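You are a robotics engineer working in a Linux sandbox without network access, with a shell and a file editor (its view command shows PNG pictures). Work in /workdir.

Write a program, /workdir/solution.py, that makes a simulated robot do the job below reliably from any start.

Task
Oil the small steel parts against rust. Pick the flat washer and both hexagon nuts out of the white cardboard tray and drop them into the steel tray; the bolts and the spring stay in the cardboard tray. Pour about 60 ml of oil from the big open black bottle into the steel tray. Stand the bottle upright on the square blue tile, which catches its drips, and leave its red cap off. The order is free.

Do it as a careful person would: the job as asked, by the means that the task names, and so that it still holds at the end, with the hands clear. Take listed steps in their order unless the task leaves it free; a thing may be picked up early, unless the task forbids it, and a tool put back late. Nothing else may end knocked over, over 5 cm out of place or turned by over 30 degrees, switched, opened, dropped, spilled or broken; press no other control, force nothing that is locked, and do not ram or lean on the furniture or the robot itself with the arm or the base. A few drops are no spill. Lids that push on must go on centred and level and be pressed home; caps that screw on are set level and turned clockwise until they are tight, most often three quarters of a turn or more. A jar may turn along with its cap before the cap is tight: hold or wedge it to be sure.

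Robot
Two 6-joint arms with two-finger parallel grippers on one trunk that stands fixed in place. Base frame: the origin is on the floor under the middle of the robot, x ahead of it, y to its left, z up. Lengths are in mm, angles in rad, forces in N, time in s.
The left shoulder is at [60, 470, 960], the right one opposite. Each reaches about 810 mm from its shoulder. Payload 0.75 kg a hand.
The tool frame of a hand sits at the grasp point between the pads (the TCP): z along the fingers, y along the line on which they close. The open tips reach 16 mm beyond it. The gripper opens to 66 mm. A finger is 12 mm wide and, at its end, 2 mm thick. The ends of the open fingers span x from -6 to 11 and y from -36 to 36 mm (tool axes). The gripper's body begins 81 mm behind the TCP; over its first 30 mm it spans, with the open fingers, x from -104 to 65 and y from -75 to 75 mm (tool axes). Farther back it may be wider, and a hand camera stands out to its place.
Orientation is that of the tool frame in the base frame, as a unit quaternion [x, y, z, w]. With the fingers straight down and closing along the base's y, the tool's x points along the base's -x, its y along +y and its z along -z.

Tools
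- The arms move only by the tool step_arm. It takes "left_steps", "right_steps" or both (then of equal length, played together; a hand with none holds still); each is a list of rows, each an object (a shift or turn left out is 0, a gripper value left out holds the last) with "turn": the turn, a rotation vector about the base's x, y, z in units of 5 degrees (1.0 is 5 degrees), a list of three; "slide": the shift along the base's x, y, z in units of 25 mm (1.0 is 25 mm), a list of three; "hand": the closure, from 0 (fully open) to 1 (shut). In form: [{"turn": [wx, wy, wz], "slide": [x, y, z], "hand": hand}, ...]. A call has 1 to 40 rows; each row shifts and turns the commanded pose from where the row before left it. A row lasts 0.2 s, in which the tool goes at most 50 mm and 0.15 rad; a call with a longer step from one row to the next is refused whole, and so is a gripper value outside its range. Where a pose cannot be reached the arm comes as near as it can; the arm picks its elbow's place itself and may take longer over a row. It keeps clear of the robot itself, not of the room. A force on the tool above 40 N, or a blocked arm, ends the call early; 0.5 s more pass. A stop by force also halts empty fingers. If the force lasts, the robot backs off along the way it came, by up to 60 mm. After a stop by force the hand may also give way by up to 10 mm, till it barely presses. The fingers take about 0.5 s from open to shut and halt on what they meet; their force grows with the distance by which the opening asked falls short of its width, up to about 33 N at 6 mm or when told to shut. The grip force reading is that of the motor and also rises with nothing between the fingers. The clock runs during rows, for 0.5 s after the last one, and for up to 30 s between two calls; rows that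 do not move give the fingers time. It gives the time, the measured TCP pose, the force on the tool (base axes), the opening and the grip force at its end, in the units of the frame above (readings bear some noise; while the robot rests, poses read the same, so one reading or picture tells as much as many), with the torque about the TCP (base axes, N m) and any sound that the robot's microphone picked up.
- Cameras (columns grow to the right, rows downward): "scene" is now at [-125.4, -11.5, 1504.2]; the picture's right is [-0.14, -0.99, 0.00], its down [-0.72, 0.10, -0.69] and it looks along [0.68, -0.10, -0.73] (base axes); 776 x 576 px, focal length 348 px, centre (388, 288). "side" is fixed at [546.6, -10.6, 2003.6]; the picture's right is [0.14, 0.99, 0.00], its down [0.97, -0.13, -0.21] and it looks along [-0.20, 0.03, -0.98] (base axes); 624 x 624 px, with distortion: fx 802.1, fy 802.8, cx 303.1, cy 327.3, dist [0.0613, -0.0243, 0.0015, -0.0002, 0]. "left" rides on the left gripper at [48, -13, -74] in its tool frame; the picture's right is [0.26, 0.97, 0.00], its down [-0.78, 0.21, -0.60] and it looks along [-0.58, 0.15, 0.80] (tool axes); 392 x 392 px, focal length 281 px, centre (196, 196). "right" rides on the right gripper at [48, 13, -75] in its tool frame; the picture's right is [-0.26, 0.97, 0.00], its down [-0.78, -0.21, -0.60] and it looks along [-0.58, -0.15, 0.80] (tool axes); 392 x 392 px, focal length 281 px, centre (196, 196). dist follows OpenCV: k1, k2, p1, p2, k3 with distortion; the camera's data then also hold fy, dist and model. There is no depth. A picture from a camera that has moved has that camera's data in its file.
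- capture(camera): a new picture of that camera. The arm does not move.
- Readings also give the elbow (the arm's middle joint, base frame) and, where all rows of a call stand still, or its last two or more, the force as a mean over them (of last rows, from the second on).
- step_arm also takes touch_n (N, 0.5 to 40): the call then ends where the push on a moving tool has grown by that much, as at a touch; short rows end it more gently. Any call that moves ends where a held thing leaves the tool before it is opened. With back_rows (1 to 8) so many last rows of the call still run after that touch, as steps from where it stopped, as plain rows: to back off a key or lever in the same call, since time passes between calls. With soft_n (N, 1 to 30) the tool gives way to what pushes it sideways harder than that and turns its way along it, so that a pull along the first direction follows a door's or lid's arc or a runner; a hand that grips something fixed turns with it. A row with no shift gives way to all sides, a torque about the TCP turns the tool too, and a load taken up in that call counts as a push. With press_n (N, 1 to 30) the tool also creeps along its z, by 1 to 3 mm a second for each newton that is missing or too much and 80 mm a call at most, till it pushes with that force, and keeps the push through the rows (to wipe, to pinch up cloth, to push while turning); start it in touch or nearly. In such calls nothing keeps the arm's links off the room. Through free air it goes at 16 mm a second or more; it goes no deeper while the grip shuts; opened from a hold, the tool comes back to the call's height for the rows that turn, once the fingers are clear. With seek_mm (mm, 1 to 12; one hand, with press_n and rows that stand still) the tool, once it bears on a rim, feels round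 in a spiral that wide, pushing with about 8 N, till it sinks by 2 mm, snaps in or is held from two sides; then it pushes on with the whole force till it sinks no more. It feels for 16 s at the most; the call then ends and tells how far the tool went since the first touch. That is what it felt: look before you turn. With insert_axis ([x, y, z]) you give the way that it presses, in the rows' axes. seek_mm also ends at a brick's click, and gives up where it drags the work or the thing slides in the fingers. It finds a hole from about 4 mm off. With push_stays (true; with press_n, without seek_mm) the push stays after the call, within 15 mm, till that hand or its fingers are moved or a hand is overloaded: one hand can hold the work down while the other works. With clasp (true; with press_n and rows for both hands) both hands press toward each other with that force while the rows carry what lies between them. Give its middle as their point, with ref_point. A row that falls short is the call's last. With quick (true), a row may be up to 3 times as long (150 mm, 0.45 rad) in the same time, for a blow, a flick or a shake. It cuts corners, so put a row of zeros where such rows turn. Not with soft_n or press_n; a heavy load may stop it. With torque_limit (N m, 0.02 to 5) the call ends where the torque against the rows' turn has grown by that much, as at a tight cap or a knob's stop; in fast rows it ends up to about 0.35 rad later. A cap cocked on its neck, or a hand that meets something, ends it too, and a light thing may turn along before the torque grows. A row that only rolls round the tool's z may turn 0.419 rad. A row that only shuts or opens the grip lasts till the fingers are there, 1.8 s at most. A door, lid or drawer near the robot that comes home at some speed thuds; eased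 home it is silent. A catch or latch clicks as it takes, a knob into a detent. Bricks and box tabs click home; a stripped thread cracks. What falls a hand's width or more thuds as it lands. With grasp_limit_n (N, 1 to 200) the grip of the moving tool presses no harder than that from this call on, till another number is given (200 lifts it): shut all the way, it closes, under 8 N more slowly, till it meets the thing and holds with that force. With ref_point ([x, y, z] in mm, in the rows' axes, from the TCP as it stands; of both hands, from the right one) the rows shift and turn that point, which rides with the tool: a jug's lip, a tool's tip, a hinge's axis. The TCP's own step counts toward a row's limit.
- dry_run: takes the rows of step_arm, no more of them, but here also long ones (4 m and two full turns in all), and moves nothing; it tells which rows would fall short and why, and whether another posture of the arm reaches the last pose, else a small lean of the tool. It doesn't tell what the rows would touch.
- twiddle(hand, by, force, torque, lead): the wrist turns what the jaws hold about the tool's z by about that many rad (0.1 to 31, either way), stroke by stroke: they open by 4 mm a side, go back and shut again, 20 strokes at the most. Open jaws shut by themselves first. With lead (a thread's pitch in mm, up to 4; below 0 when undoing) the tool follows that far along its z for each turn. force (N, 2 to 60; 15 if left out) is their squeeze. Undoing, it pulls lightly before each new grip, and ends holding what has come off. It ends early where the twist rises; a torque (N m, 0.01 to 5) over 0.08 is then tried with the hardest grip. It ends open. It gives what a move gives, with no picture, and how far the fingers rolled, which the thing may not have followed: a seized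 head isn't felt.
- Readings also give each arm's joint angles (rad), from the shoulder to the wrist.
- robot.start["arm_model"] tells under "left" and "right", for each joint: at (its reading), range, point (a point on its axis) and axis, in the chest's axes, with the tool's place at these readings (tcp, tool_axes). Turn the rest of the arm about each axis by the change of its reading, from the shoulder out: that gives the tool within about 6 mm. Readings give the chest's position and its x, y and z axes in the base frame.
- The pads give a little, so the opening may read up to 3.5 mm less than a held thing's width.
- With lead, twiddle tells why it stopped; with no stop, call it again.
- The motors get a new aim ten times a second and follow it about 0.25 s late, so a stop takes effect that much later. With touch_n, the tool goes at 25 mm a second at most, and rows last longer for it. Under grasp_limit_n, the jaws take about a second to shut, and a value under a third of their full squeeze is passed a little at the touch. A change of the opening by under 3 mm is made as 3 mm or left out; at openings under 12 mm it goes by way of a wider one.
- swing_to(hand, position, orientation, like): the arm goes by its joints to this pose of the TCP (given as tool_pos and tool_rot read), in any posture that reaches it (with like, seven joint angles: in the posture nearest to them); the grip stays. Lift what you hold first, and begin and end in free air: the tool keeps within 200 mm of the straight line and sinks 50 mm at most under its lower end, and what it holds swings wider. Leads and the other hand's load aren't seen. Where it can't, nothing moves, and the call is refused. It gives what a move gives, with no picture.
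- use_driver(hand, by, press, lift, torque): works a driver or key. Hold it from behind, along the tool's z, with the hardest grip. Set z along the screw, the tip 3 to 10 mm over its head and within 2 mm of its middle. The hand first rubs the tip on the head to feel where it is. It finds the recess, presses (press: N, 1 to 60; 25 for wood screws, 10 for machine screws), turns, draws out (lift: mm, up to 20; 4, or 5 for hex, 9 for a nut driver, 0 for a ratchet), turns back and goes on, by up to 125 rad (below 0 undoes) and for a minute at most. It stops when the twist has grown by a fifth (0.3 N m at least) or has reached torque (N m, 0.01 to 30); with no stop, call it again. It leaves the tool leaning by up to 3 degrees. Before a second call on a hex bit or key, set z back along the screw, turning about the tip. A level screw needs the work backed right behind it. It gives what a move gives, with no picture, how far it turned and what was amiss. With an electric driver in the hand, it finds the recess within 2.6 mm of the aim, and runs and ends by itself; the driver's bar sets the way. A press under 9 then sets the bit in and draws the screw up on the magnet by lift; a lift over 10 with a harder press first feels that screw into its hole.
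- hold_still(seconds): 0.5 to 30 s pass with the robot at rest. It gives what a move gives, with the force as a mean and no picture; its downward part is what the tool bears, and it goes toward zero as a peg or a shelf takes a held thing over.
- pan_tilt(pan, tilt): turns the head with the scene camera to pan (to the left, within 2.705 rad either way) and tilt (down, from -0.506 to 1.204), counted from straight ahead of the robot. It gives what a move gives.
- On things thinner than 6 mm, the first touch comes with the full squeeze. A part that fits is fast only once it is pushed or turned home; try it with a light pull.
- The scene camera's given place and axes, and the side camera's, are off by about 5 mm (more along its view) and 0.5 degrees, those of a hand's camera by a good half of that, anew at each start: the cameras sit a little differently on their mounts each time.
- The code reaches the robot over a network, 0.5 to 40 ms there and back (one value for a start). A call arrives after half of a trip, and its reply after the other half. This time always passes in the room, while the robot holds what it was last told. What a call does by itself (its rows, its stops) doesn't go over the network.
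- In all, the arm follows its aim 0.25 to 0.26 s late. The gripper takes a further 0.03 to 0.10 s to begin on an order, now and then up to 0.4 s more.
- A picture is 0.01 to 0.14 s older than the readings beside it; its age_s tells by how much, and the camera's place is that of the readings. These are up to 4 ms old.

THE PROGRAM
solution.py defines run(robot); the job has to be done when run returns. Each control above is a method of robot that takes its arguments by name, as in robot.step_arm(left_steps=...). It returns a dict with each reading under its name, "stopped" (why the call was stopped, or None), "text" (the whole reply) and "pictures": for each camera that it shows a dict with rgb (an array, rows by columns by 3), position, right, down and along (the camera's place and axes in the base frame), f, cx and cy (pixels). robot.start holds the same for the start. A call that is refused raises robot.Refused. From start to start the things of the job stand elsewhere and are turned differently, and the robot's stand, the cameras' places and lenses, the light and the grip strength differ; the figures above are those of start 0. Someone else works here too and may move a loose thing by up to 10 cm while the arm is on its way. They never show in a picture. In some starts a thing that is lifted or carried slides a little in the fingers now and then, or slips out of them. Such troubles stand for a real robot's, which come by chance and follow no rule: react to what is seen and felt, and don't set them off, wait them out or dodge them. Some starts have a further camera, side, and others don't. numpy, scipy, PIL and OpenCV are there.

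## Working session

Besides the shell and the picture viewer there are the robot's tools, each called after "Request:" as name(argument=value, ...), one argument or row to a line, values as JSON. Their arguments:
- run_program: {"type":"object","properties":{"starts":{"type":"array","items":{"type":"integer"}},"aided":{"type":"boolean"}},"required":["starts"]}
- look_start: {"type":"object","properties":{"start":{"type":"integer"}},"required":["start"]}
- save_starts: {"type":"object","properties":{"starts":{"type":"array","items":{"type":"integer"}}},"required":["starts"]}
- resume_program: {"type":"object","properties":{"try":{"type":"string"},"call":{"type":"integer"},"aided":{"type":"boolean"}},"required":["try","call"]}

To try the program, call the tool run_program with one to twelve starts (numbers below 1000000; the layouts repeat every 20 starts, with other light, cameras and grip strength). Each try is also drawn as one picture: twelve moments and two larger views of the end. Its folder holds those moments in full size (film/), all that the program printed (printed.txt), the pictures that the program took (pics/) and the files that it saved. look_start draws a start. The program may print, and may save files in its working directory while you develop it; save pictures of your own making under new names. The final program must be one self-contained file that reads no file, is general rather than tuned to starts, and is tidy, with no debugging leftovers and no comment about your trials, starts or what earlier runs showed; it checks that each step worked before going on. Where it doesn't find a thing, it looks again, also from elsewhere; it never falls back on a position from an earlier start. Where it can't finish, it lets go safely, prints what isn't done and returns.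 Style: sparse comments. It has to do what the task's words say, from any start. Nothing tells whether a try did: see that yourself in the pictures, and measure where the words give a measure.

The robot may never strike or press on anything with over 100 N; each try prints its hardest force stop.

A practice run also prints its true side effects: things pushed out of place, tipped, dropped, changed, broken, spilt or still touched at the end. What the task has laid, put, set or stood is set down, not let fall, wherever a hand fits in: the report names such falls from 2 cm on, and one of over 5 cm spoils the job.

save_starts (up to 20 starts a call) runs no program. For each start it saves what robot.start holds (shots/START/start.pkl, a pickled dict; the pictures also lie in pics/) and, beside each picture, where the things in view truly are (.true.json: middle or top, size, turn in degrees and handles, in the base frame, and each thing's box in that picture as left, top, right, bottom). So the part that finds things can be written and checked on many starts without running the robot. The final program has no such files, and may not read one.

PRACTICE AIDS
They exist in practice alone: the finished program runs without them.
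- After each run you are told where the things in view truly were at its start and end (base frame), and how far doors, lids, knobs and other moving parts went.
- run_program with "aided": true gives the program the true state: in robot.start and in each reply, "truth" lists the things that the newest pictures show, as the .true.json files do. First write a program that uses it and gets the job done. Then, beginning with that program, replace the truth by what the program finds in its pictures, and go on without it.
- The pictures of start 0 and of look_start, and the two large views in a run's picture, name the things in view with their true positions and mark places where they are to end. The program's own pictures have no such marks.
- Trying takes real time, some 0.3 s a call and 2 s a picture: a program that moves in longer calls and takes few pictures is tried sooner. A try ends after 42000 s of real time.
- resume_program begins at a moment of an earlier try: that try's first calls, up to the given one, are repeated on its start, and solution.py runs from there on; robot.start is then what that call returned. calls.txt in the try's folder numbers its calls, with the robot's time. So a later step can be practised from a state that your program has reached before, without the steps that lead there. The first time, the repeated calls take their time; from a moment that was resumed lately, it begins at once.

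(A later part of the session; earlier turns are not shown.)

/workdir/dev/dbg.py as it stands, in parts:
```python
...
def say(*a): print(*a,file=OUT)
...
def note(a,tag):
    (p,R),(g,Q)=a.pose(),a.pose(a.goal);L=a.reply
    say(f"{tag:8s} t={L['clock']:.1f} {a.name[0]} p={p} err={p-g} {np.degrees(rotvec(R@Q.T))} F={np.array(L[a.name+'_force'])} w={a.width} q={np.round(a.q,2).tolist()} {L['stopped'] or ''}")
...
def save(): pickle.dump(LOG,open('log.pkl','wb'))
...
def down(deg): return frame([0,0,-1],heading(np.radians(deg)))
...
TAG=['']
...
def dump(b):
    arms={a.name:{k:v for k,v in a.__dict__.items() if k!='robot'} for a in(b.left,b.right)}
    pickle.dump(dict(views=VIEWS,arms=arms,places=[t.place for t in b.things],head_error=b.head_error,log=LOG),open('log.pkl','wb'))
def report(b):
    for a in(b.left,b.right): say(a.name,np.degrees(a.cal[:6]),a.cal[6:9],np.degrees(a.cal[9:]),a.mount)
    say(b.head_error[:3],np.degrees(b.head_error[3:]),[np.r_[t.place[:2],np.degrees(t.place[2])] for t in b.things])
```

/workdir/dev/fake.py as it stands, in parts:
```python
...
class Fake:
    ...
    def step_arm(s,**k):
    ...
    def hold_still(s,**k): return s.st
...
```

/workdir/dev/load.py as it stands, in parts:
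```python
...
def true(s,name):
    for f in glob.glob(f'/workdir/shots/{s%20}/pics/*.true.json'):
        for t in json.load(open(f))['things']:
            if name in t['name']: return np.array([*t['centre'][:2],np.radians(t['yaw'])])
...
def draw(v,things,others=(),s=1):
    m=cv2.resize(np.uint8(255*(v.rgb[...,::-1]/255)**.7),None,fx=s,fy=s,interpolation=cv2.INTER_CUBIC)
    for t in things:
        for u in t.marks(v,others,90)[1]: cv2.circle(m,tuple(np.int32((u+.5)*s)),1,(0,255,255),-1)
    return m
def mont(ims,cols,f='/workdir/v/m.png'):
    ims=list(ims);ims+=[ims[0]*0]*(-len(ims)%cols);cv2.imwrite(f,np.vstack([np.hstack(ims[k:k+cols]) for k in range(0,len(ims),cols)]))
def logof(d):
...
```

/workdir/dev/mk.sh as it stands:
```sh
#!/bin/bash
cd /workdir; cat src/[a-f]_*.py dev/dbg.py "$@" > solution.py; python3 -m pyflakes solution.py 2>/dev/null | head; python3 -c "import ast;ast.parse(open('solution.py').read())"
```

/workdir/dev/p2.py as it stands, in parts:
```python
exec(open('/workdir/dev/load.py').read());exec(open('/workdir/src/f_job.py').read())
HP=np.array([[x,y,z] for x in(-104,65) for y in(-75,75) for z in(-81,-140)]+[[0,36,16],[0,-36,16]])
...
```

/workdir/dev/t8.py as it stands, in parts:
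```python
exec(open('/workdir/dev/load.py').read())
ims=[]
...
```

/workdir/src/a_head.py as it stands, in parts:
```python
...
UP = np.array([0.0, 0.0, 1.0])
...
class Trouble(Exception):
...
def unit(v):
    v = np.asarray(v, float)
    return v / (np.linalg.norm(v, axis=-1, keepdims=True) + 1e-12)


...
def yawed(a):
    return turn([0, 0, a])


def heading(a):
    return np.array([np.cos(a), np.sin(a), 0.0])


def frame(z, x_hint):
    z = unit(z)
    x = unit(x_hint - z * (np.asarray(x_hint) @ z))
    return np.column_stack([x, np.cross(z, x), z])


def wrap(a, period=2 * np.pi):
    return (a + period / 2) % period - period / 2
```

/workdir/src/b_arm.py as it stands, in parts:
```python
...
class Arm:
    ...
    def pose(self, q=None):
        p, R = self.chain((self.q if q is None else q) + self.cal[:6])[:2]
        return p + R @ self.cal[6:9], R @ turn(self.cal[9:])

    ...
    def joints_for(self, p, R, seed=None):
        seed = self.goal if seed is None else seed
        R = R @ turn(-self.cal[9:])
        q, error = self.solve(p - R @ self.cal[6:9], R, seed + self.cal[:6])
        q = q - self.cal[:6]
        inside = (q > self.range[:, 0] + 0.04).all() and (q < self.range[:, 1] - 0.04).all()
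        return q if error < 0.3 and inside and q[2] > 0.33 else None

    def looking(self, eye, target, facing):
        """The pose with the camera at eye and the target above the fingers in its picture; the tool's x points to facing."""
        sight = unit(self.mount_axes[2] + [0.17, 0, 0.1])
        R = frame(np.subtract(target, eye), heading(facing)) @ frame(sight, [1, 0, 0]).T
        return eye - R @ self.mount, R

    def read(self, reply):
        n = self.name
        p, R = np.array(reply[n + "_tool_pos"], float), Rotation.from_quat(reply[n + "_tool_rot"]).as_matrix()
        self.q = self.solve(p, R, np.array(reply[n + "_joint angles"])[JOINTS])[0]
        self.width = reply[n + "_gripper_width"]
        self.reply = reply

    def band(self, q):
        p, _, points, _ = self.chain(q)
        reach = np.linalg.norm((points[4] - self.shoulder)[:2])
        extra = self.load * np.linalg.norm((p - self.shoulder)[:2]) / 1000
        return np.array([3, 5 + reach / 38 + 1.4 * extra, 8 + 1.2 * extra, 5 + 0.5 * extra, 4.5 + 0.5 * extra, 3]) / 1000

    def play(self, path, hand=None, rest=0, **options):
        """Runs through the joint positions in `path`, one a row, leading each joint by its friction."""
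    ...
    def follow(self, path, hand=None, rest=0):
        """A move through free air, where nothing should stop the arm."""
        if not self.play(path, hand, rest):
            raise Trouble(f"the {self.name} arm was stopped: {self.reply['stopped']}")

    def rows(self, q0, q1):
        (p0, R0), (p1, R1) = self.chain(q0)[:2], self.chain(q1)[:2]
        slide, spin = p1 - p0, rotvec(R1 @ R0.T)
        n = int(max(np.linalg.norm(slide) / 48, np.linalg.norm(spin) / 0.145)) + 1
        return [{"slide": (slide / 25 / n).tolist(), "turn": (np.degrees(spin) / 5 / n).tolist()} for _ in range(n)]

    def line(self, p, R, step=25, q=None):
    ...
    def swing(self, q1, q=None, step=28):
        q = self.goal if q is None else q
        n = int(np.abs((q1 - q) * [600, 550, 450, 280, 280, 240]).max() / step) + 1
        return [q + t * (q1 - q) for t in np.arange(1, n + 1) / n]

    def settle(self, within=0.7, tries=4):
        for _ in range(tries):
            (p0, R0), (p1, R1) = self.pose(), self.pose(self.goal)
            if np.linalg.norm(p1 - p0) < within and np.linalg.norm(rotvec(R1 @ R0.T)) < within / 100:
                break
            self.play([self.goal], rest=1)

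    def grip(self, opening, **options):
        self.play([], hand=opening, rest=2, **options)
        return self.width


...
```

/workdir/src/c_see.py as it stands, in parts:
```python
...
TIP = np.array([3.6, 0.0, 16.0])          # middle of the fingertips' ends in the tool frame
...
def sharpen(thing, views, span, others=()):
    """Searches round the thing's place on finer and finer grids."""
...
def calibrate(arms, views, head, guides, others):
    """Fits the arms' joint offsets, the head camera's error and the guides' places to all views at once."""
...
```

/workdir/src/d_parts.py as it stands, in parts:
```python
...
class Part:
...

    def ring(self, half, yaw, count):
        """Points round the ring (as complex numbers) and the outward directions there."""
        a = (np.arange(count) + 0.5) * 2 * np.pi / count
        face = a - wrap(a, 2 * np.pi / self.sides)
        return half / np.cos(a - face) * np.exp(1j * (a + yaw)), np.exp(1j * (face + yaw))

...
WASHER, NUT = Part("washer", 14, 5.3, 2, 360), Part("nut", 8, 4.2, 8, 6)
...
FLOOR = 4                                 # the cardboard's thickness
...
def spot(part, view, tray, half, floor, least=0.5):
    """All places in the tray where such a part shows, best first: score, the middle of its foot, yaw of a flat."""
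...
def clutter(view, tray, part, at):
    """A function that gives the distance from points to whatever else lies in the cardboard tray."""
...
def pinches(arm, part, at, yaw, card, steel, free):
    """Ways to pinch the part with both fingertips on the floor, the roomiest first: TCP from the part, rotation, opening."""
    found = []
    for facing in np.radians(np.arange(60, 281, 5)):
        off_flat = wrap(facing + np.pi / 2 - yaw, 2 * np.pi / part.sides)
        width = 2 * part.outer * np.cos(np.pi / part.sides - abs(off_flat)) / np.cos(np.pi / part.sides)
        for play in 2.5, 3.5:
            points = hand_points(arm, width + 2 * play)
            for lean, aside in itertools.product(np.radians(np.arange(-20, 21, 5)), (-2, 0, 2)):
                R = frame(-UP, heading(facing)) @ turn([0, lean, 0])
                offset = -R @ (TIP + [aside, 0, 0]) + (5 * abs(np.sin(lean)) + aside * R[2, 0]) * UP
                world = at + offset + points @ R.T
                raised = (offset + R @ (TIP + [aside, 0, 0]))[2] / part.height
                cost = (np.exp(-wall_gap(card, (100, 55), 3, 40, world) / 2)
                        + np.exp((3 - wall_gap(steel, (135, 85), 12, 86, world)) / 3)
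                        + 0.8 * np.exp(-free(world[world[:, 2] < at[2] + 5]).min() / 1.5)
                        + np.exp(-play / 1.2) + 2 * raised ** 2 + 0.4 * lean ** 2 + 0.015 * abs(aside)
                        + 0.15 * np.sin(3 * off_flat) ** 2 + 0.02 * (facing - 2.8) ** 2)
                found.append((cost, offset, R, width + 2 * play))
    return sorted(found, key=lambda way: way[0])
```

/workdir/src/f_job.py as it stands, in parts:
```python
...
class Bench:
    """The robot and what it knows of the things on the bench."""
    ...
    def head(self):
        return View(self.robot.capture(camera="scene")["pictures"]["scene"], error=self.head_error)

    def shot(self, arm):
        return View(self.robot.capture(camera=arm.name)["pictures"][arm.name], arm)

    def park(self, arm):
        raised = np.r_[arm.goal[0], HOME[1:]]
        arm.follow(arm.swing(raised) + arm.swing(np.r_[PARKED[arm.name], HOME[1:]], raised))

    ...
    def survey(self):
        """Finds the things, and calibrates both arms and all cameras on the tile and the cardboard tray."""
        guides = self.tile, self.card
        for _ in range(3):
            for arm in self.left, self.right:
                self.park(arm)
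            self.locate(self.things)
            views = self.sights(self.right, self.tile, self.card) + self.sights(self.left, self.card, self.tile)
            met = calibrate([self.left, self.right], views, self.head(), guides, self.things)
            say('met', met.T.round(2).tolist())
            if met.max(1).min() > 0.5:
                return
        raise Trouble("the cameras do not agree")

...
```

View /workdir/v/m.png

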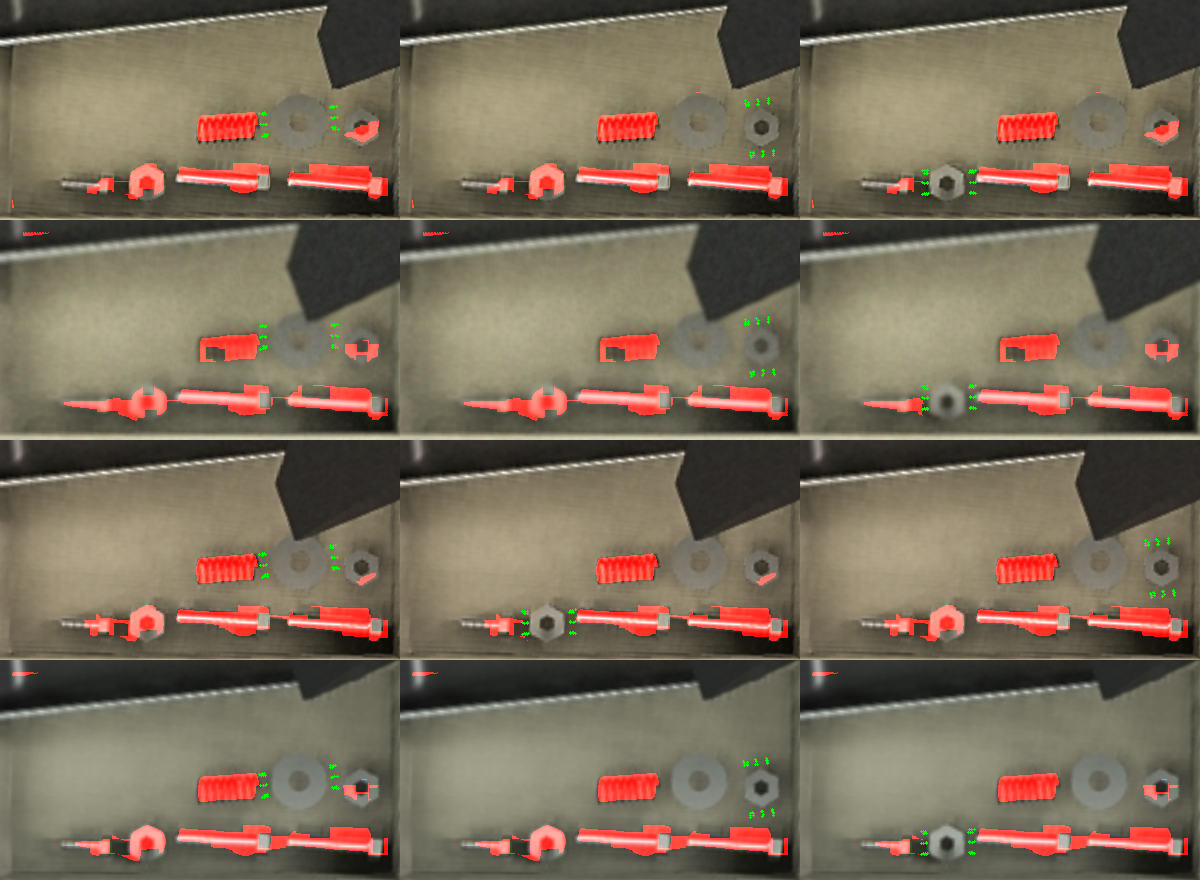

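```bash
cd /workdir && sed -i 's/+ 0.15 \* np.sin(3 \* off_flat)/+ 0.35 * np.sin(3 * off_flat)/' src/d_parts.py && cat >> src/f_job.py <<'E'
    def parts_in_card(self):
        """Looks into both halves of the cardboard tray; returns score, foot, yaw, kind and view of each part."""
        arm, views, found = self.left, [], []
        for along in -45, 45:
            at = self.card.at + along * heading(self.card.place[2] % np.pi)
            arm.follow(arm.line(*arm.looking(at + [-35, 0, 240], at + [-10, 0, 0], np.radians(170))), hand=66, rest=1)
            views.append(self.shot(arm))
        for part in NUT, WASHER:
            hits = [(*hit, part, view) for view in views for hit in spot(part, view, self.card, (100, 55), FLOOR)]
            for hit in sorted(hits, key=lambda hit: -hit[0]):
                if all(np.linalg.norm(hit[1] - other[1]) > 6 for other in found):
                    found.append(hit)
        return found

    def pinch(self, at, yaw, part, view):
        """Picks the part up; returns whether it is between the fingers, which end above the trays."""
        arm = self.left
        ways = pinches(arm, part, at, yaw, self.card, self.steel, clutter(view, self.card, part, at))
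        for cost, offset, R, opening in ways[:200]:
            if cost < 3 and all(arm.joints_for(at + offset - d * R[:, 2], R) is not None for d in (0, 125)):
                break
        else:
            raise Trouble(f"the fingers have no room round a {part.name}")
        say('pinch',part.name,at,round(cost,2),np.degrees(np.arctan2(R[1,0],R[0,0])).round(),R[:,2]*100,round(opening,1))

        def approach(distance, step):
            return arm.line(at + offset - distance * R[:, 2], R, step)

        arm.follow(approach(125, 25), hand=opening)
        arm.follow(approach(32, 15), rest=1)
        arm.settle()
        note(arm,'hover')
        seen = [hit[1] for hit in spot(part, self.shot(arm), self.card, (100, 55), FLOOR) if np.linalg.norm(hit[1] - at) < 5]
        say('seen',[s-at for s in seen])
        if seen:
            at = seen[0]
            arm.play(approach(part.height + 5, 8), rest=1)
            arm.settle(0.5)
            note(arm,'near');self.shot(arm)
            for depth in 2, 4, 6:
                arm.play(approach(-depth, 3), rest=1)
                height = (arm.pose()[0] - at - offset)[2]
                note(arm,'down');say('height',round(height,1))
                if height > 1.2 - depth:
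                    break
            self.shot(arm)
            if height < 3:
                arm.grip(0)
                note(arm,'grip');self.shot(arm)
            if not part.fits(arm.width):
                arm.grip(opening)
        arm.play(approach(20, 6) + arm.line(at + offset - 125 * R[:, 2], R, 20, approach(20, 6)[-1]), rest=1)
        note(arm,'lifted');self.shot(arm)
        return bool(seen) and part.fits(arm.width)

    def drop(self, part, spot_number):
        """Lets the held part go just above the steel tray's floor; returns whether it was held until then."""
        arm = self.left
        x, y = [(-80, -35), (-80, 0), (-50, -30)][spot_number % 3]
        at = self.steel.at + yawed(wrap(self.steel.place[2], np.pi)) @ [x, y, 0]
        R = frame(0.4 * unit((at - arm.shoulder) * [1, 1, 0]) - UP, arm.pose()[1][:, 0])
        above = at - R @ TIP + 115 * UP
        arm.play(arm.line(above, R, 20))
        if part.fits(arm.width):
            arm.play(arm.line(above - 56 * UP, R, 12), rest=1)
        held = part.fits(arm.width)
        note(arm,'drop');self.shot(arm)
        arm.grip(45)
        self.shot(arm)
        arm.follow(arm.line(above, R))
        return held

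    def move_parts(self):
        done = 0
        for _ in range(6):
            found = self.parts_in_card()
            say([(round(h[0],2),h[3].name,h[1]) for h in found])
            if not found:
                break
            _, at, yaw, part, view = found[0]
            if self.pinch(at, yaw, part, view):
                done += self.drop(part, done)
        say('done',done)

E
python3 - <<'E'
s=open('/workdir/src/d_parts.py').read()
s=s.replace('''    def ring(self''','''    def fits(self, opening):
        return -4 < opening - 2 * self.outer < 3

    def ring(self''')
open('/workdir/src/d_parts.py','w').write(s)
s=open('/workdir/src/f_job.py').read()
s=s.replace('''            met = calibrate([self.left, self.right], views, self.head(), guides, self.things)
            say('met', met.T.round(2).tolist())
            if met.max(1).min() > 0.5:
''','''            head = self.head()
            met = calibrate([self.left, self.right], views, head, guides, self.things)
            say('met', met.max(1).round(2).tolist())
            if met.max(1).min() > 0.5:
                for thing in self.steel, self.bottle:
                    say(sharpen(thing, views + [head], 14, self.things))
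''')
open('/workdir/src/f_job.py','w').write(s)
E
cat > dev/e8.py <<'E'
def run(robot):
    b=Bench(robot);l,r=b.left,b.right
    try:
        b.survey();report(b);note(l,'done')
        TAG[0]='parts'
        l.follow(l.swing(l.joints_for(*l.looking(b.card.at+[-50,20,290],b.card.at,np.radians(170)))))
        b.move_parts()
        TAG[0]='steel'
        l.follow(l.line(*l.looking(b.steel.at+[-140,0,260],b.steel.at+[-60,0,44],np.radians(150))),rest=1);note(l,'steel');b.shot(l)
        l.follow(l.line(*l.looking(b.card.at+[-50,20,290],b.card.at,np.radians(170))))
        b.park(l)
        b.head()
    except Trouble as e: say('TROUBLE',e)
    finally: dump(b)
E
dev/mk.sh dev/e8.py
```

```text
(no output)
```

Request:
run_program(
  starts=[0,3],
  aided=true,
)

```text
start 0: the program ran to its end; ended at 246 s after 180 calls; force stops 1, the hardest at 44 N; side effects: g mm spring tipped; steel tray was pushed out of place; g mm spring was pushed out of place; picture: runs/012_start0/film.png
truly, at the start (base frame, mm): M10 washer middle [370.0, 179.0, 915.0], turned -83.0 degrees; steel parts tray middle [540.0, 130.0, 973.0], turned 180.0 degrees; M10 nut middle [347.0, 101.0, 918.0], turned -85.0 degrees; M10 nut middle [363.0, 209.0, 918.0], turned -86.0 degrees; motor oil bottle middle [543.0, -85.0, 1021.0], turned -148.0 degrees; wall tile middle [367.0, -124.0, 914.0], turned 12.0 degrees; front catch of the bit case middle [417.0, 388.0, 1166.0], turned to -0.0 degrees (shut 0.0, open 80.0); M8 x 40 bolt middle [337.0, 193.0, 921.0], turned -80.0 degrees; M8 x 40 bolt middle [345.0, 139.0, 921.0], turned -80.0 degrees; 30 mm spring middle [369.0, 143.0, 921.0], turned -88.0 degrees; cardboard parts tray middle [380.0, 130.0, 930.0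], turned -84.0 degrees; bit case lid middle [500.0, 359.0, 1033.0], turned to -0.0 degrees (shut 0.0, open 88.0); M6 x 20 bolt middle [349.0, 70.0, 920.0], turned -81.0 degrees; M8 x 30 bolt middle [503.0, 179.0, 962.0], turned 177.0 degrees; lid middle [450.0, 310.0, 921.0], turned -180.0 degrees; rear catch of the bit case middle [583.0, 388.0, 1166.0], turned to -0.0 degrees (shut 0.0, open 80.0)
truly, at the end (base frame, mm): M10 washer middle [492.0, 105.0, 946.0], turned -78.0 degrees; steel parts tray middle [534.0, 131.0, 956.0], turned 178.0 degrees; M10 nut middle [450.0, 94.0, 957.0], turned -86.0 degrees; M10 nut middle [458.0, 133.0, 955.0], turned -95.0 degrees; motor oil bottle middle [543.0, -85.0, 1021.0], turned -148.0 degrees; wall tile middle [367.0, -124.0, 914.0], turned 12.0 degrees; M8 x 30 bolt middle [499.0, 181.0, 950.0], turned 175.0 degrees; 42 mm ball bearing middle [540.0, 163.0, 942.0], turned 176.0 degrees; 30 mm spring middle [384.0, 114.0, 921.0], turned -87.0 degrees; cardboard parts tray middle [384.0, 127.0, 930.0], turned -83.0 degrees; M6 x 20 bolt middle [353.0, 67.0, 920.0], turned -80.0 degrees; M8 x 40 bolt middle [342.0, 137.0, 921.0], turned -81.0 degrees; M8 x 40 bolt middle [339.0, 189.0, 921.0], turned -79.0 degrees; lid middle [450.0, 310.0, 921.0], turned -180.0 degrees; bit case lid middle [500.0, 359.0, 1033.0], turned to -0.0 degrees (shut 0.0, open 88.0); orange rag middle [746.0, 50.0, 942.0], turned -75.0 degrees
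truly, parts that move: front catch of the bit case turns from 0 (shut) to 80 (open) degrees: -0 at the start, -0 to -0 on the way, -0 at the end; bit case lid turns from 0 (shut) to 88 (open) degrees: -0 at the start, -0 to -0 on the way, -0 at the end; rear catch of the bit case turns from 0 (shut) to 80 (open) degrees: -0 at the start, -0 to -0 on the way, -0 at the end; far bench drawer slides from 0 (shut) to 416 (open) mm: 0 at the start, 0 to 0 on the way, 0 at the end; stickered bench drawer slides from 0 (shut) to 416 (open) mm: 0 at the start, 0 to 0 on the way, 0 at the end

start 3: the program ran to its end; ended at 79 s after 27 calls; force stops 0; side effects: none; picture: runs/012_start3/film.png
truly, at the start (base frame, mm): M10 washer middle [320.0, 129.0, 915.0], turned -83.0 degrees; steel parts tray middle [490.0, 80.0, 973.0], turned 180.0 degrees; M10 nut middle [313.0, 159.0, 918.0], turned -86.0 degrees; motor oil bottle middle [511.0, -106.0, 1021.0], turned -72.0 degrees; wall tile middle [346.0, -198.0, 914.0], turned 169.0 degrees; front catch of the bit case middle [367.0, 338.0, 1166.0], turned to -0.0 degrees (shut 0.0, open 80.0); bit case middle [450.0, 374.0, 1052.0], turned -90.0 degrees; oil filter middle [350.0, 590.0, 945.0], turned -180.0 degrees; bit case lid middle [450.0, 309.0, 1033.0], turned to -0.0 degrees (shut 0.0, open 88.0); rear catch of the bit case middle [533.0, 338.0, 1166.0], turned to -0.0 degrees (shut 0.0, open 80.0); planter trough middle [548.0, -470.0, 985.0], turned -90.0 degrees; threadlock bottle middle [350.0, 700.0, 945.0], turned -180.0 degrees; lid middle [400.0, 260.0, 921.0], turned -180.0 degrees; brake pad middle [470.0, 647.0, 915.0], turned -180.0 degrees; M8 x 30 bolt middle [453.0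, 129.0, 962.0], turned 177.0 degrees; grease tin middle [350.0, 850.0, 957.0], turned -180.0 degrees
truly, at the end (base frame, mm): M10 washer middle [320.0, 129.0, 915.0], turned -83.0 degrees; steel parts tray middle [490.0, 80.0, 973.0], turned 180.0 degrees; M10 nut middle [297.0, 51.0, 918.0], turned -85.0 degrees; M10 nut middle [313.0, 159.0, 918.0], turned -86.0 degrees; motor oil bottle middle [511.0, -106.0, 1021.0], turned -72.0 degrees; wall tile middle [346.0, -198.0, 914.0], turned 169.0 degrees; 30 mm spring middle [319.0, 93.0, 921.0], turned -88.0 degrees; M8 x 40 bolt middle [295.0, 89.0, 921.0], turned -80.0 degrees; cardboard parts tray middle [330.0, 80.0, 930.0], turned -84.0 degrees; M8 x 40 bolt middle [287.0, 143.0, 921.0], turned -80.0 degrees; M6 x 20 bolt middle [299.0, 20.0, 920.0], turned -81.0 degrees; M8 x 30 bolt middle [453.0, 129.0, 962.0], turned 177.0 degrees; 42 mm ball bearing middle [497.0, 113.0, 961.0], turned 177.0 degrees; front catch of the bit case middle [367.0, 338.0, 1166.0], turned to -0.0 degrees (shut 0.0, open 80.0); lid middle [400.0, 260.0, 921.0], turned -180.0 degrees; bit case lid middle [450.0, 309.0, 1033.0], turned to -0.0 degrees (shut 0.0, open 88.0)
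truly, parts that move: front catch of the bit case turns from 0 (shut) to 80 (open) degrees: -0 at the start, -0 to -0 on the way, -0 at the end; bit case lid turns from 0 (shut) to 88 (open) degrees: -0 at the start, -0 to -0 on the way, -0 at the end; rear catch of the bit case turns from 0 (shut) to 80 (open) degrees: -0 at the start, -0 to -0 on the way, -0 at the end; far bench drawer slides from 0 (shut) to 416 (open) mm: 0 at the start, 0 to 0 on the way, 0 at the end
```

```bash
cd /workdir && for s in 0 3; do cut -c1-200 runs/012_start$s/out.txt; done; grep -n -i "stop" runs/012_start0/calls.txt | cut -c1-250
cat > dev/sh.py <<'E'
exec(open('/workdir/dev/load.py').read())
A,T,V,L=logof(sys.argv[1]);V=[v for v in V if v.tag.startswith(sys.argv[2])];sl=eval('np.s_['+(sys.argv[4] if len(sys.argv)>4 else ':')+']')
ims=[]
for v in V[sl]:
    m=cv2.resize(np.uint8(v.rgb[...,::-1]),(300,300),interpolation=cv2.INTER_AREA);cv2.putText(m,f'{v.tag} {v.clock:.0f}',(3,14),0,.5,(0,255,255));ims.append(m)
mont(ims,int(sys.argv[3]))
E
python3 dev/sh.py 012_start0 parts 6
```

```text
met [0.98, 1.0, 1.0, 1.0, 1.0, 1.0, 1.0, 0.97, 1.0, 1.0, 0.99]
0.1352143668372071
0.19390452608338057
left [ 2.   0.6 -0.5 -3.9 -1.4  3.8] [ 0.  -0.5 -0.8] [-0.3 -0.2 -0. ] [ 50.8 -13.8 -83.3]
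right [-0.5  0.3 -0.6  0.6  1.8 -0.7] [-0.2 -0.   0.4] [ 0.2 -0.  -0. ] [ 46.8  11.9 -72.7]
[ 2.3 -1.5 -2.4] [-0.1 -0.6  0.2] [array([ 365.4, -125.1,  101.9]), array([381. , 129.4,  95.5]), array([540. , 128.1, 179.5]), array([542.4, -86.8,  31.3])]
done     t=71.0 l p=[ 203.4  331.3 1258.8] err=[-2.   4.4  4.6] [-0.6 -0.6  0.7] F=[ 2.3 -0.2 -0.9] w=66.1 q=[0.8, -0.46, 1.32, -0.0, 2.06, 0.01] 
[(np.float32(0.85), 'nut', array([347.1, 100.1, 914. ])), (np.float32(0.84), 'nut', array([365.4, 208.3, 914. ])), (np.float32(0.91), 'washer', array([370.8, 177.7, 914. ]))]
pinch nut [347.1 100.1 914. ] 0.4 -175.0 [ -8.7  -0.8 -99.6] 21.1
hover    t=93.0 l p=[358.2  99.1 966.9] err=[ 1.4 -1.8  4.9] [-0.2 -0.6  0.1] F=[-2.1  4.8 -7.2] w=21.2 q=[0.83, 0.45, 1.25, 0.14, 1.51, 0.88] 
seen [array([ 0. , -0.5,  0. ])]
near     t=98.3 l p=[355.  100.1 942.9] err=[-0.3 -0.2 -0.1] [-0.2  0.2  0. ] F=[-9.7 13.3 -1.2] w=21.2 q=[0.83, 0.46, 1.32, 0.15, 1.44, 0.87] 
down     t=100.1 l p=[354.9  98.4 931. ] err=[ 0.9 -1.7  3. ] [ 0.  -0.4 -0.1] F=[ 1.7 -1.3  9.5] w=20.9 q=[0.83, 0.47, 1.34, 0.14, 1.4, 0.87] 
height 1.0
grip     t=101.5 l p=[354.9  98.4 930.5] err=[ 0.9 -1.7  2.5] [ 0.  -0.4 -0.1] F=[ 3.  -4.  12.2] w=17.4 q=[0.83, 0.47, 1.34, 0.14, 1.4, 0.87] 
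lifted   t=104.2 l p=[ 366.7  101.2 1050.4] err=[ 1.7  0.  -4.1] [0.4 0.4 0.3] F=[-15.9  16.1 -10.1] w=17.4 q=[0.81, 0.49, 0.9, 0.15, 1.83, 0.89] 
drop     t=107.8 l p=[458.7  95.9 985.8] err=[-0.1 -2.6  1.1] [-0.6  0.1 -0.1] F=[ 2.6 -0.9  5.8] w=17.4 q=[0.71, 0.4, 1.31, 0.09, 1.07, 0.83] 
[(np.float32(0.85), 'nut', array([365.4, 208.3, 914. ])), (np.float32(0.91), 'washer', array([370.3, 177.6, 914. ]))]
pinch nut [365.4 208.3 914. ] 1.07 70.0 [  5.9  16.3 -98.5] 21.7
hover    t=123.8 l p=[361.  195.5 960.9] err=[ 0.3  0.2 -0.6] [0.3 0.1 0.1] F=[-10.5  11.   -4.4] w=21.8 q=[0.78, 0.25, 1.58, -0.09, 1.43, -1.14] 
seen [array([-0.5, -0. ,  0. ])]
near     t=129.1 l p=[361.  199.1 941.6] err=[-0.2  0.7 -1.3] [ 0.1 -0.2 -0.2] F=[-10.7  10.5  -2.3] w=21.8 q=[0.78, 0.26, 1.64, -0.1, 1.36, -1.13] 
down     t=130.8 l p=[364.4 200.2 930.7] err=[ 2.3 -0.6  2.7] [-0.3 -0.3  0. ] F=[ 2.8 -1.6  9.4] w=21.5 q=[0.77, 0.27, 1.66, -0.1, 1.32, -1.13] 
height 0.7
grip     t=132.1 l p=[364.8 200.2 930.2] err=[ 2.7 -0.6  2.2] [-0.4 -0.3  0. ] F=[ 4.2 -5.2 11.6] w=17.4 q=[0.77, 0.27, 1.66, -0.09, 1.31, -1.13] 
lifted   t=134.9 l p=[ 351.1  180.6 1050.1] err=[-3.6  0.6 -3. ] [ 0.3  0.7 -0.1] F=[-11.3  12.5  -7.2] w=17.4 q=[0.82, 0.23, 1.3, -0.08, 1.73, -1.15] 
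drop     t=138.4 l p=[456.8 129.5 980.7] err=[ 2.9  0.1 -3.5] [ 0.2  0.5 -0.3] F=[ 1.6 -1.7  5.9] w=17.4 q=[0.67, 0.33, 1.42, 0.07, 1.04, -1.38] 
[(np.float32(0.9), 'washer', array([370.3, 178.1, 914. ]))]
pinch washer [370.3 178.1 914. ] 0.71 180.0 [  8.7  -0.  -99.6] 33.0
hover    t=156.0 l p=[368.9 179.3 961.9] err=[-0.8  1.1 -0.6] [ 0.6  0.1 -0.1] F=[-10.   10.8  -3.9] w=33.1 q=[0.75, 0.21, 1.63, 0.01, 1.27, 0.73] 
seen [array([ 0.6, -0.9,  0. ])]
near     t=161.2 l p=[374.2 179.  938. ] err=[1.7 1.8 0.4] [ 0.3 -0.3  0.4] F=[ 8.5 -7.9 -2. ] w=33.1 q=[0.74, 0.24, 1.67, 0.0, 1.19, 0.74] 
down     t=162.6 l p=[373.1 176.7 932.4] err=[-0.2 -0.5  3.7] [-0.4 -0.5 -0.5] F=[-2.8  4.8  5.2] w=32.8 q=[0.74, 0.24, 1.69, 0.01, 1.16, 0.72] 
height 1.7
grip     t=163.9 l p=[373.4 177.2 932.5] err=[ 0.2 -0.   3.8] [-0.2 -0.5 -0.5] F=[1.2 1.  8.4] w=0.0 q=[0.74, 0.24, 1.68, 0.01, 1.17, 0.73] 
lifted   t=168.0 l p=[ 361.8  176.  1054.2] err=[-0.3 -1.2 -1. ] [0.  0.5 0. ] F=[-0.1  1.1 -7.7] w=33.1 q=[0.76, 0.16, 1.38, 0.02, 1.56, 0.73] 
[(np.float32(0.85), 'washer', array([372.5, 155.2, 914. ]))]
pinch washer [372.5 155.2 914. ] 1.46 -145.0 [ 28.   19.6 -94. ] 33.0
hover    t=181.8 l p=[364.  149.2 962.6] err=[0.6 0.4 0.6] [ 0.2 -0.4 -0.4] F=[  8.7 -11.8  -0.5] w=33.1 q=[0.93, 0.29, 1.55, -0.3, 1.34, 1.6] 
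seen [array([-0.9, -0.6,  0. ])]
near     t=187.3 l p=[369.7 153.1 944.3] err=[ 0.3 -0.   5.7] [-0.5 -0.3 -0. ] F=[-4.5  1.2 31.3] w=33.1 q=[0.91, 0.3, 1.59, -0.29, 1.27, 1.61] 
down     t=188.4 l p=[371.8 152.8 945.2] err=[0. 0. 0.] [0. 0. 0.] F=[ 0.9 -0.6  1.4] w=33.1 q=[0.91, 0.3, 1.59, -0.3, 1.26, 1.61] stopped in row 3 (left hand): the force on the tool passed its limit 
height 13.2
lifted   t=191.9 l p=[ 338.9  124.3 1047.1] err=[ 2.5 -5.7 -2.3] [ 0.1  0.6 -0.2] F=[ 1.   0.8 -6.8] w=33.1 q=[1.01, 0.28, 1.27, -0.27, 1.64, 1.57] 
[(np.float32(0.86), 'washer', array([372.9, 156.3, 914. ]))]
pinch washer [372.9 156.3 914. ] 1.6 160.0 [ 24.3  -8.9 -96.6] 33.0
hover    t=205.8 l p=[364.6 161.7 962.7] err=[0.1 2.4 0.1] [ 0.8 -0.3 -0.1] F=[0.  0.9 2. ] w=33.1 q=[0.82, 0.14, 1.74, -0.08, 1.06, 0.49] 
seen [array([-0.9, -0.6,  0. ])]
near     t=211.1 l p=[367.2 155.2 940.2] err=[-2.4 -1.3  1.8] [ 0.   0.2 -0.3] F=[-12.7   8.7  10. ] w=33.3 q=[0.81, 0.18, 1.77, -0.07, 0.99, 0.49] 
down     t=212.4 l p=[371.  156.9 931.3] err=[-0.7  1.1  1.6] [ 0.3 -0.3 -0.5] F=[-1.6 -4.3 23.6] w=33.1 q=[0.81, 0.19, 1.78, -0.08, 0.96, 0.49] 
height -0.4
grip     t=213.9 l p=[373.6 157.4 933. ] err=[1.8 1.6 3.3] [-0.2 -1.  -0.3] F=[ 0.1 -3.1 21.2] w=0.0 q=[0.8, 0.19, 1.78, -0.09, 0.95, 0.49] 
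lifted   t=218.0 l p=[ 351.9  164.9 1035.8] err=[ 11.   -2.1 -16.7] [2.2 1.4 2. ] F=[ 0.8  0.5 -7.8] w=33.1 q=[0.83, 0.08, 1.56, -0.07, 1.34, 0.51] 
[(np.float32(0.91), 'washer', array([375. , 171.1, 914. ]))]
pinch washer [375.  171.1 914. ] 0.28 180.0 [ 17.4  -0.  -98.5] 35.0
hover    t=229.3 l p=[372.  171.4 963. ] err=[-0.1  0.3  0.2] [ 0.1 -0.1 -0.1] F=[-11.    9.1  -2.9] w=35.1 q=[0.78, 0.19, 1.66, -0.06, 1.2, 0.79] 
seen [array([-0.9, -1.1,  0. ])]
near     t=234.5 l p=[374.8 168.8 936.4] err=[-0.8 -1.2 -1.8] [-0.2  0.2  0.1] F=[ 12.6 -11.8   0.1] w=35.1 q=[0.78, 0.23, 1.69, -0.06, 1.12, 0.8] 
down     t=235.9 l p=[376.5 170.2 931.4] err=[-0.6  0.2  2.1] [ 0.  -0.3 -0.4] F=[ 0.9 -3.1  8.3] w=35.1 q=[0.78, 0.24, 1.71, -0.07, 1.1, 0.8] 
height 0.1
grip     t=237.2 l p=[378.2 170.9 931.2] err=[1.1 0.9 1.9] [-0.  -0.6 -0.4] F=[ 3.6 -4.6 10.1] w=25.8 q=[0.78, 0.24, 1.71, -0.07, 1.09, 0.8] 
lifted   t=240.0 l p=[ 361.6  165.7 1052.9] err=[ 6.5 -4.3 -1.5] [-0.  -0.2  0.9] F=[ 1.2  0.7 -7.9] w=25.8 q=[0.81, 0.14, 1.42, -0.06, 1.48, 0.8] 
drop     t=243.8 l p=[487.4 106.1 982.1] err=[-1.3  3.6 -2.7] [ 0.6 -0.1 -0.4] F=[ 4.6 -4.7  5.5] w=25.8 q=[0.67, 0.46, 1.22, 0.07, 1.11, 0.63] 
done 3
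TROUBLE the left arm cannot reach [ 444.  122. 1082.]
met [1.0, 1.0, 1.0, 1.0, 1.0, 0.99, 1.0, 0.99, 1.0, 1.0, 1.0]
0.1511310267784869
0.22386202188973006
left [-0.1  0.2 -0.2  0.6  0.8  1.2] [-0.2  0.5 -0.9] [-0.3  0.1 -0. ] [ 50.  -14.6 -72.3]
right [ 0.6  0.1 -0.1 -2.1  1.4 -2. ] [-0.4  0.4  1. ] [ 0.4  0.1 -0. ] [ 45.9  12.6 -72.2]
[-0.9  0.9  9.5] [-0.1  0.3 -0.2] [array([ 342.3, -199.6,  -11.3]), array([326.5,  78.6,  96. ]), array([486.,  79., 180.]), array([ 506.5, -107. ,  106.9])]
done     t=70.0 l p=[ 193.3  334.  1253.3] err=[-1.6  4.4  0.7] [ 0.3 -0.5  0.7] F=[ 5.6 -4.9  7.8] w=66.1 q=[0.8, -0.46, 1.34, -0.01, 2.05, 0.01] 
TROUBLE the left arm cannot reach [ 321.   34. 1064.]
```

View /workdir/v/m.png

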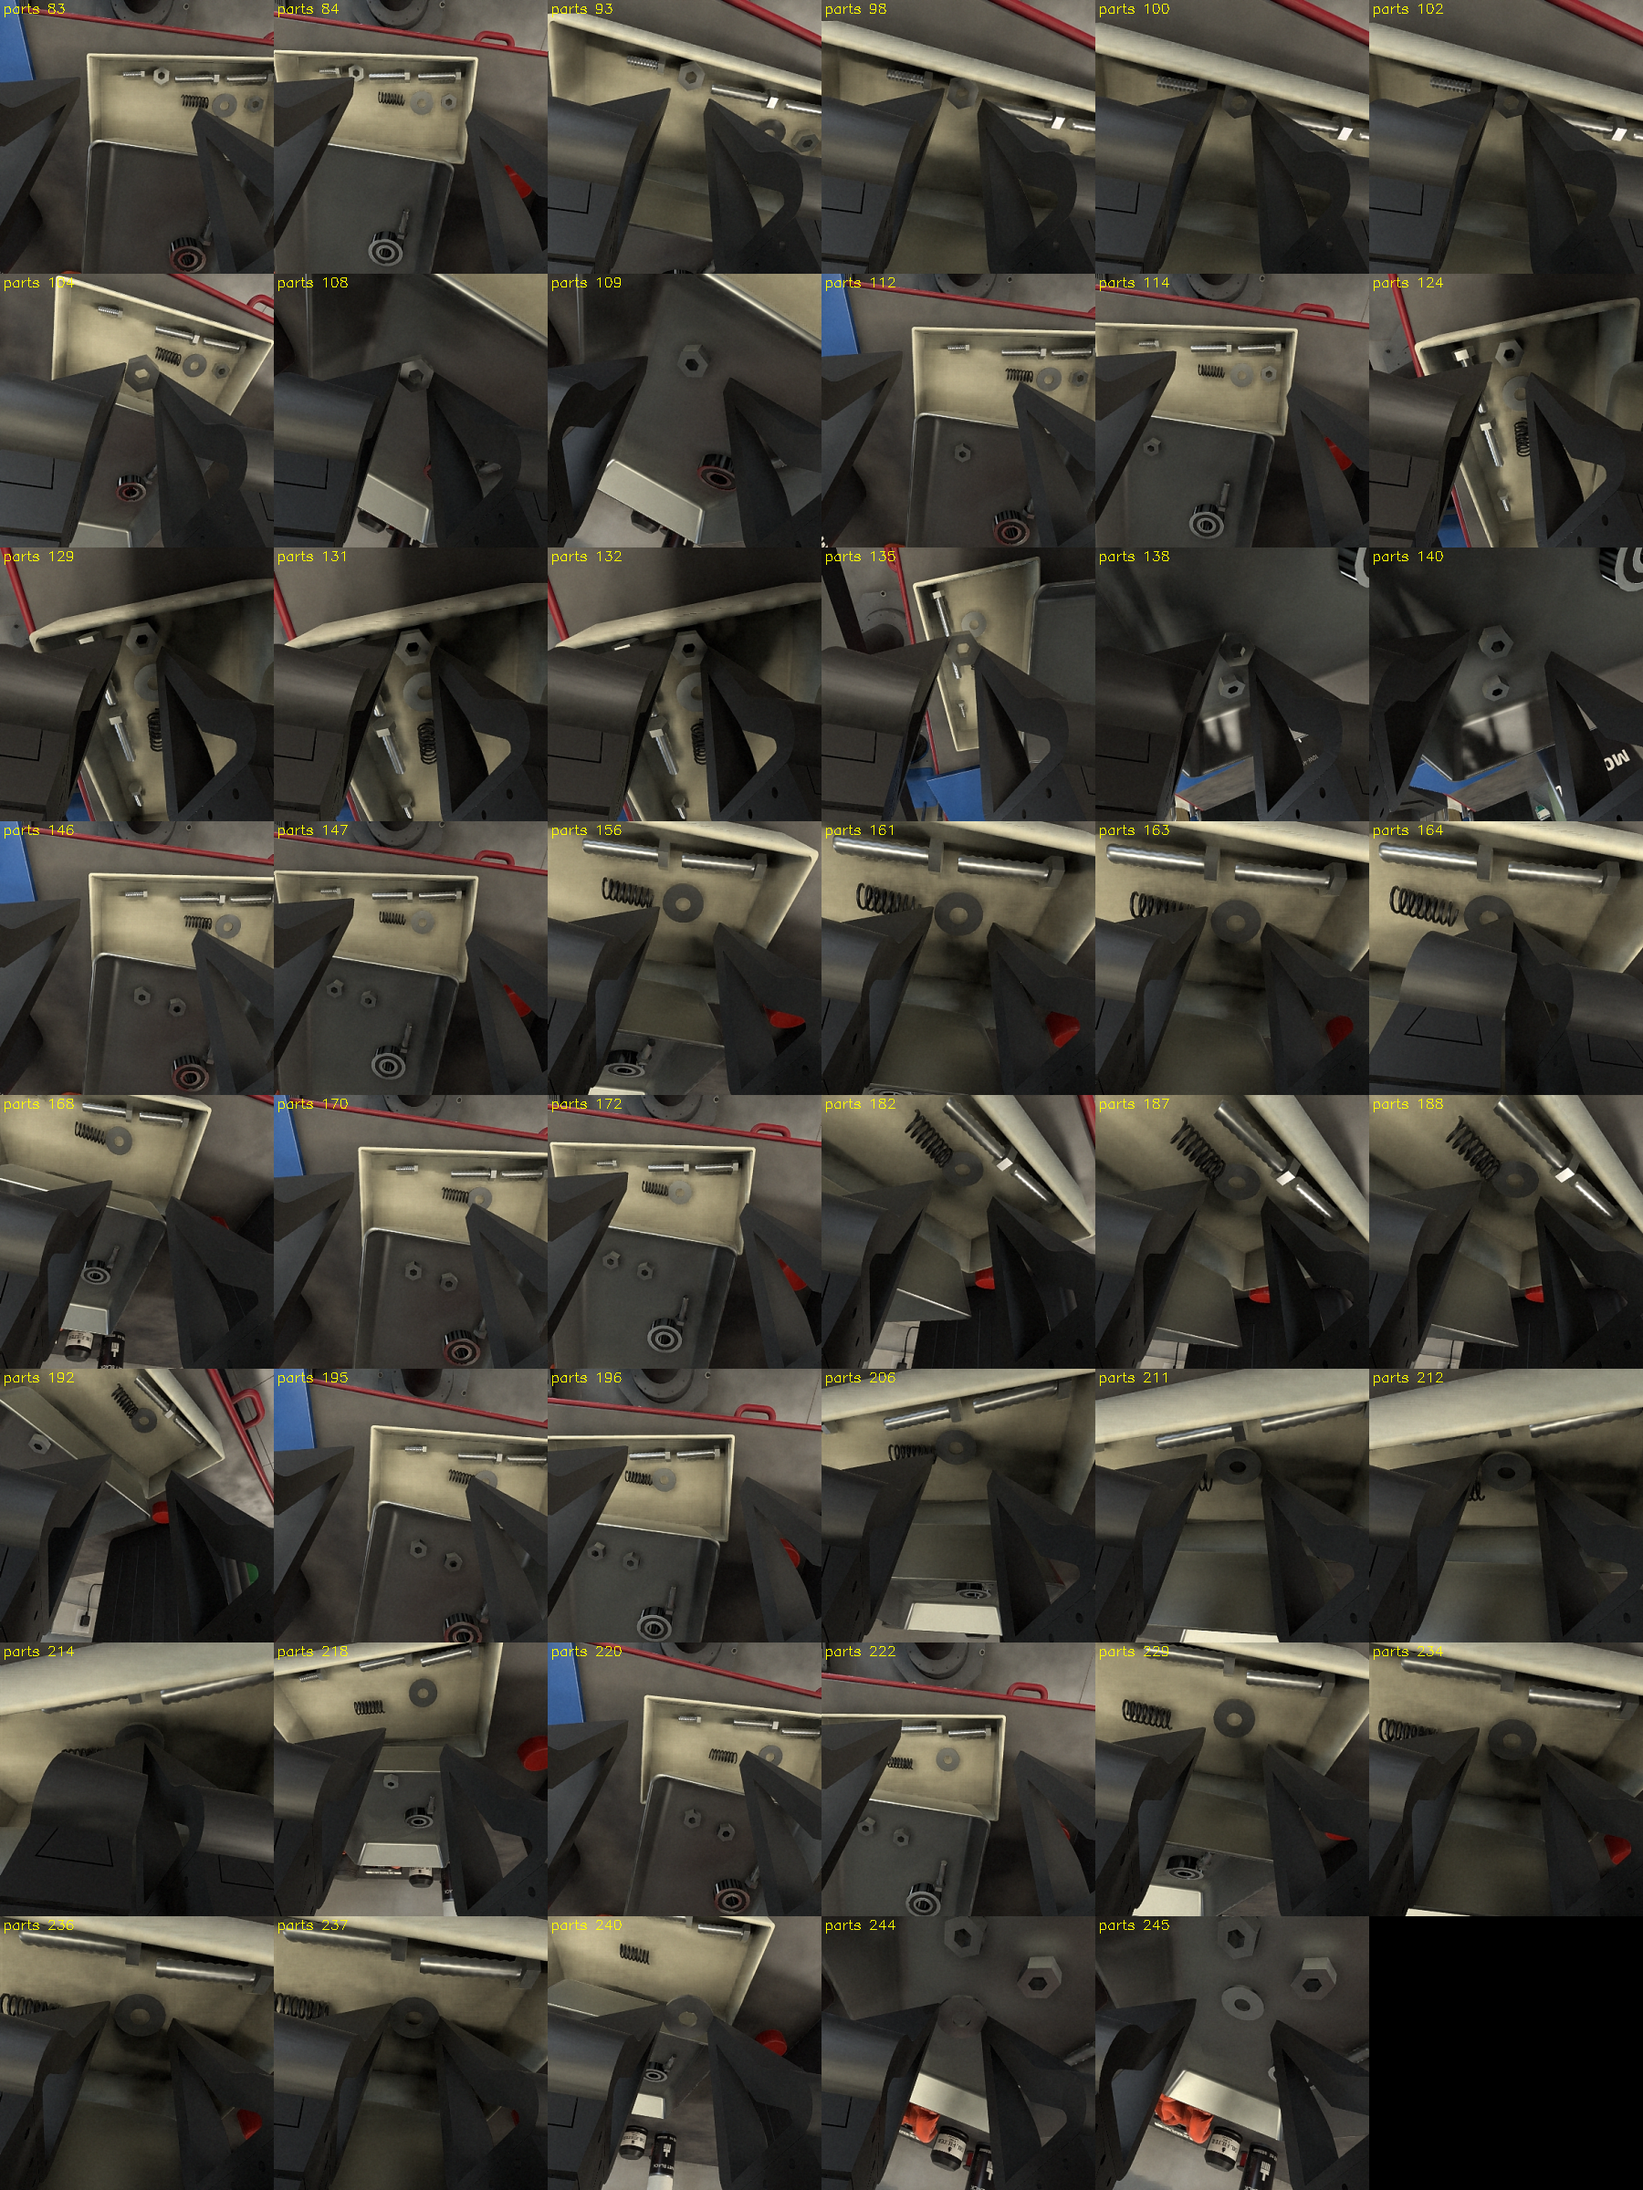

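```bash
cd /workdir && cat > dev/e9.py <<'E'
def run(robot):
    b=Bench(robot);l=b.left;D=[]
    try:
        b.park(l)
        l.follow(l.swing(np.array([1.1,0.1,1.5,0.0,1.5,0.8])),rest=1)
        l.follow(l.line(np.array([280,90,1065.]),down(180)),rest=1)
        base=l.goal+l.bias;amp=np.array([10,32,20,14,12,9])/1000
        for t in np.r_[np.arange(0,1,.1),np.arange(1,-1,-.1),np.arange(-1,1,.25),np.arange(1,-1,-.5),-1,1,-1,.7,-.7,.5,-.5]:
            aim=base+t*amp;rows=l.rows(l.aim,aim)+[{}];l.read(robot.step_arm(left_steps=rows));l.aim=aim;q=l.q.copy()
            if len(D)%4==0: l.read(robot.hold_still(seconds=2))
            D.append(np.r_[aim-base,q-l.goal,l.q-l.goal,l.band(l.q)])
    finally: np.save('hy.npy',np.array(D))
E
dev/mk.sh dev/e9.py; python3 - <<'E'
exec(open('/workdir/dev/load.py').read())
A,T,V,L=logof('012_start0');V=[v for v in V if v.tag=='parts' and v.opening>60]
mont([draw(v,T[1:3],T) for v in V[1::2]],4)
E
python3 - <<'E'
import json,glob
for f in glob.glob('/workdir/shots/0/pics/*.true.json'):
  for t in json.load(open(f))['things']:
    if any(k in t['name'] for k in('spring','bolt','rag')): print(t['name'],t['centre'],t['size'],t.get('tilt'),t.get('foot_top_z'))
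E
```

```text
M8 x 40 bolt [337.0, 193.0, 921.0] [45.0, 13.0, 15.0] 0 [914.0, 929.0]
M8 x 40 bolt [345.0, 139.0, 921.0] [45.0, 13.0, 15.0] 0 [914.0, 929.0]
30 mm spring [369.0, 143.0, 921.0] [30.0, 14.0, 14.0] 0 [914.0, 928.0]
M6 x 20 bolt [349.0, 70.0, 920.0] [24.0, 10.0, 11.0] 0 [914.0, 925.0]
M8 x 30 bolt [503.0, 179.0, 962.0] [35.0, 13.0, 15.0] 0 [954.0, 969.0]
M8 x 40 bolt [337.0, 193.0, 921.0] [45.0, 13.0, 15.0] 0 [914.0, 929.0]
M8 x 40 bolt [345.0, 139.0, 921.0] [45.0, 13.0, 15.0] 0 [914.0, 929.0]
30 mm spring [369.0, 143.0, 921.0] [30.0, 14.0, 14.0] 0 [914.0, 928.0]
M6 x 20 bolt [349.0, 70.0, 920.0] [24.0, 10.0, 11.0] 0 [914.0, 925.0]
M8 x 30 bolt [503.0, 179.0, 962.0] [35.0, 13.0, 15.0] 0 [954.0, 969.0]
M8 x 40 bolt [337.0, 193.0, 921.0] [45.0, 13.0, 15.0] 0 [914.0, 929.0]
M8 x 40 bolt [345.0, 139.0, 921.0] [45.0, 13.0, 15.0] 0 [914.0, 929.0]
30 mm spring [369.0, 143.0, 921.0] [30.0, 14.0, 14.0] 0 [914.0, 928.0]
M6 x 20 bolt [349.0, 70.0, 920.0] [24.0, 10.0, 11.0] 0 [914.0, 925.0]
M8 x 30 bolt [503.0, 179.0, 962.0] [35.0, 13.0, 15.0] 0 [954.0, 969.0]
M8 x 40 bolt [337.0, 193.0, 921.0] [45.0, 13.0, 15.0] 0 [914.0, 929.0]
M8 x 40 bolt [345.0, 139.0, 921.0] [45.0, 13.0, 15.0] 0 [914.0, 929.0]
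30 mm spring [369.0, 143.0, 921.0] [30.0, 14.0, 14.0] 0 [914.0, 928.0]
M6 x 20 bolt [349.0, 70.0, 920.0] [24.0, 10.0, 11.0] 0 [914.0, 925.0]
M8 x 30 bolt [503.0, 179.0, 962.0] [35.0, 13.0, 15.0] 0 [954.0, 969.0]
```

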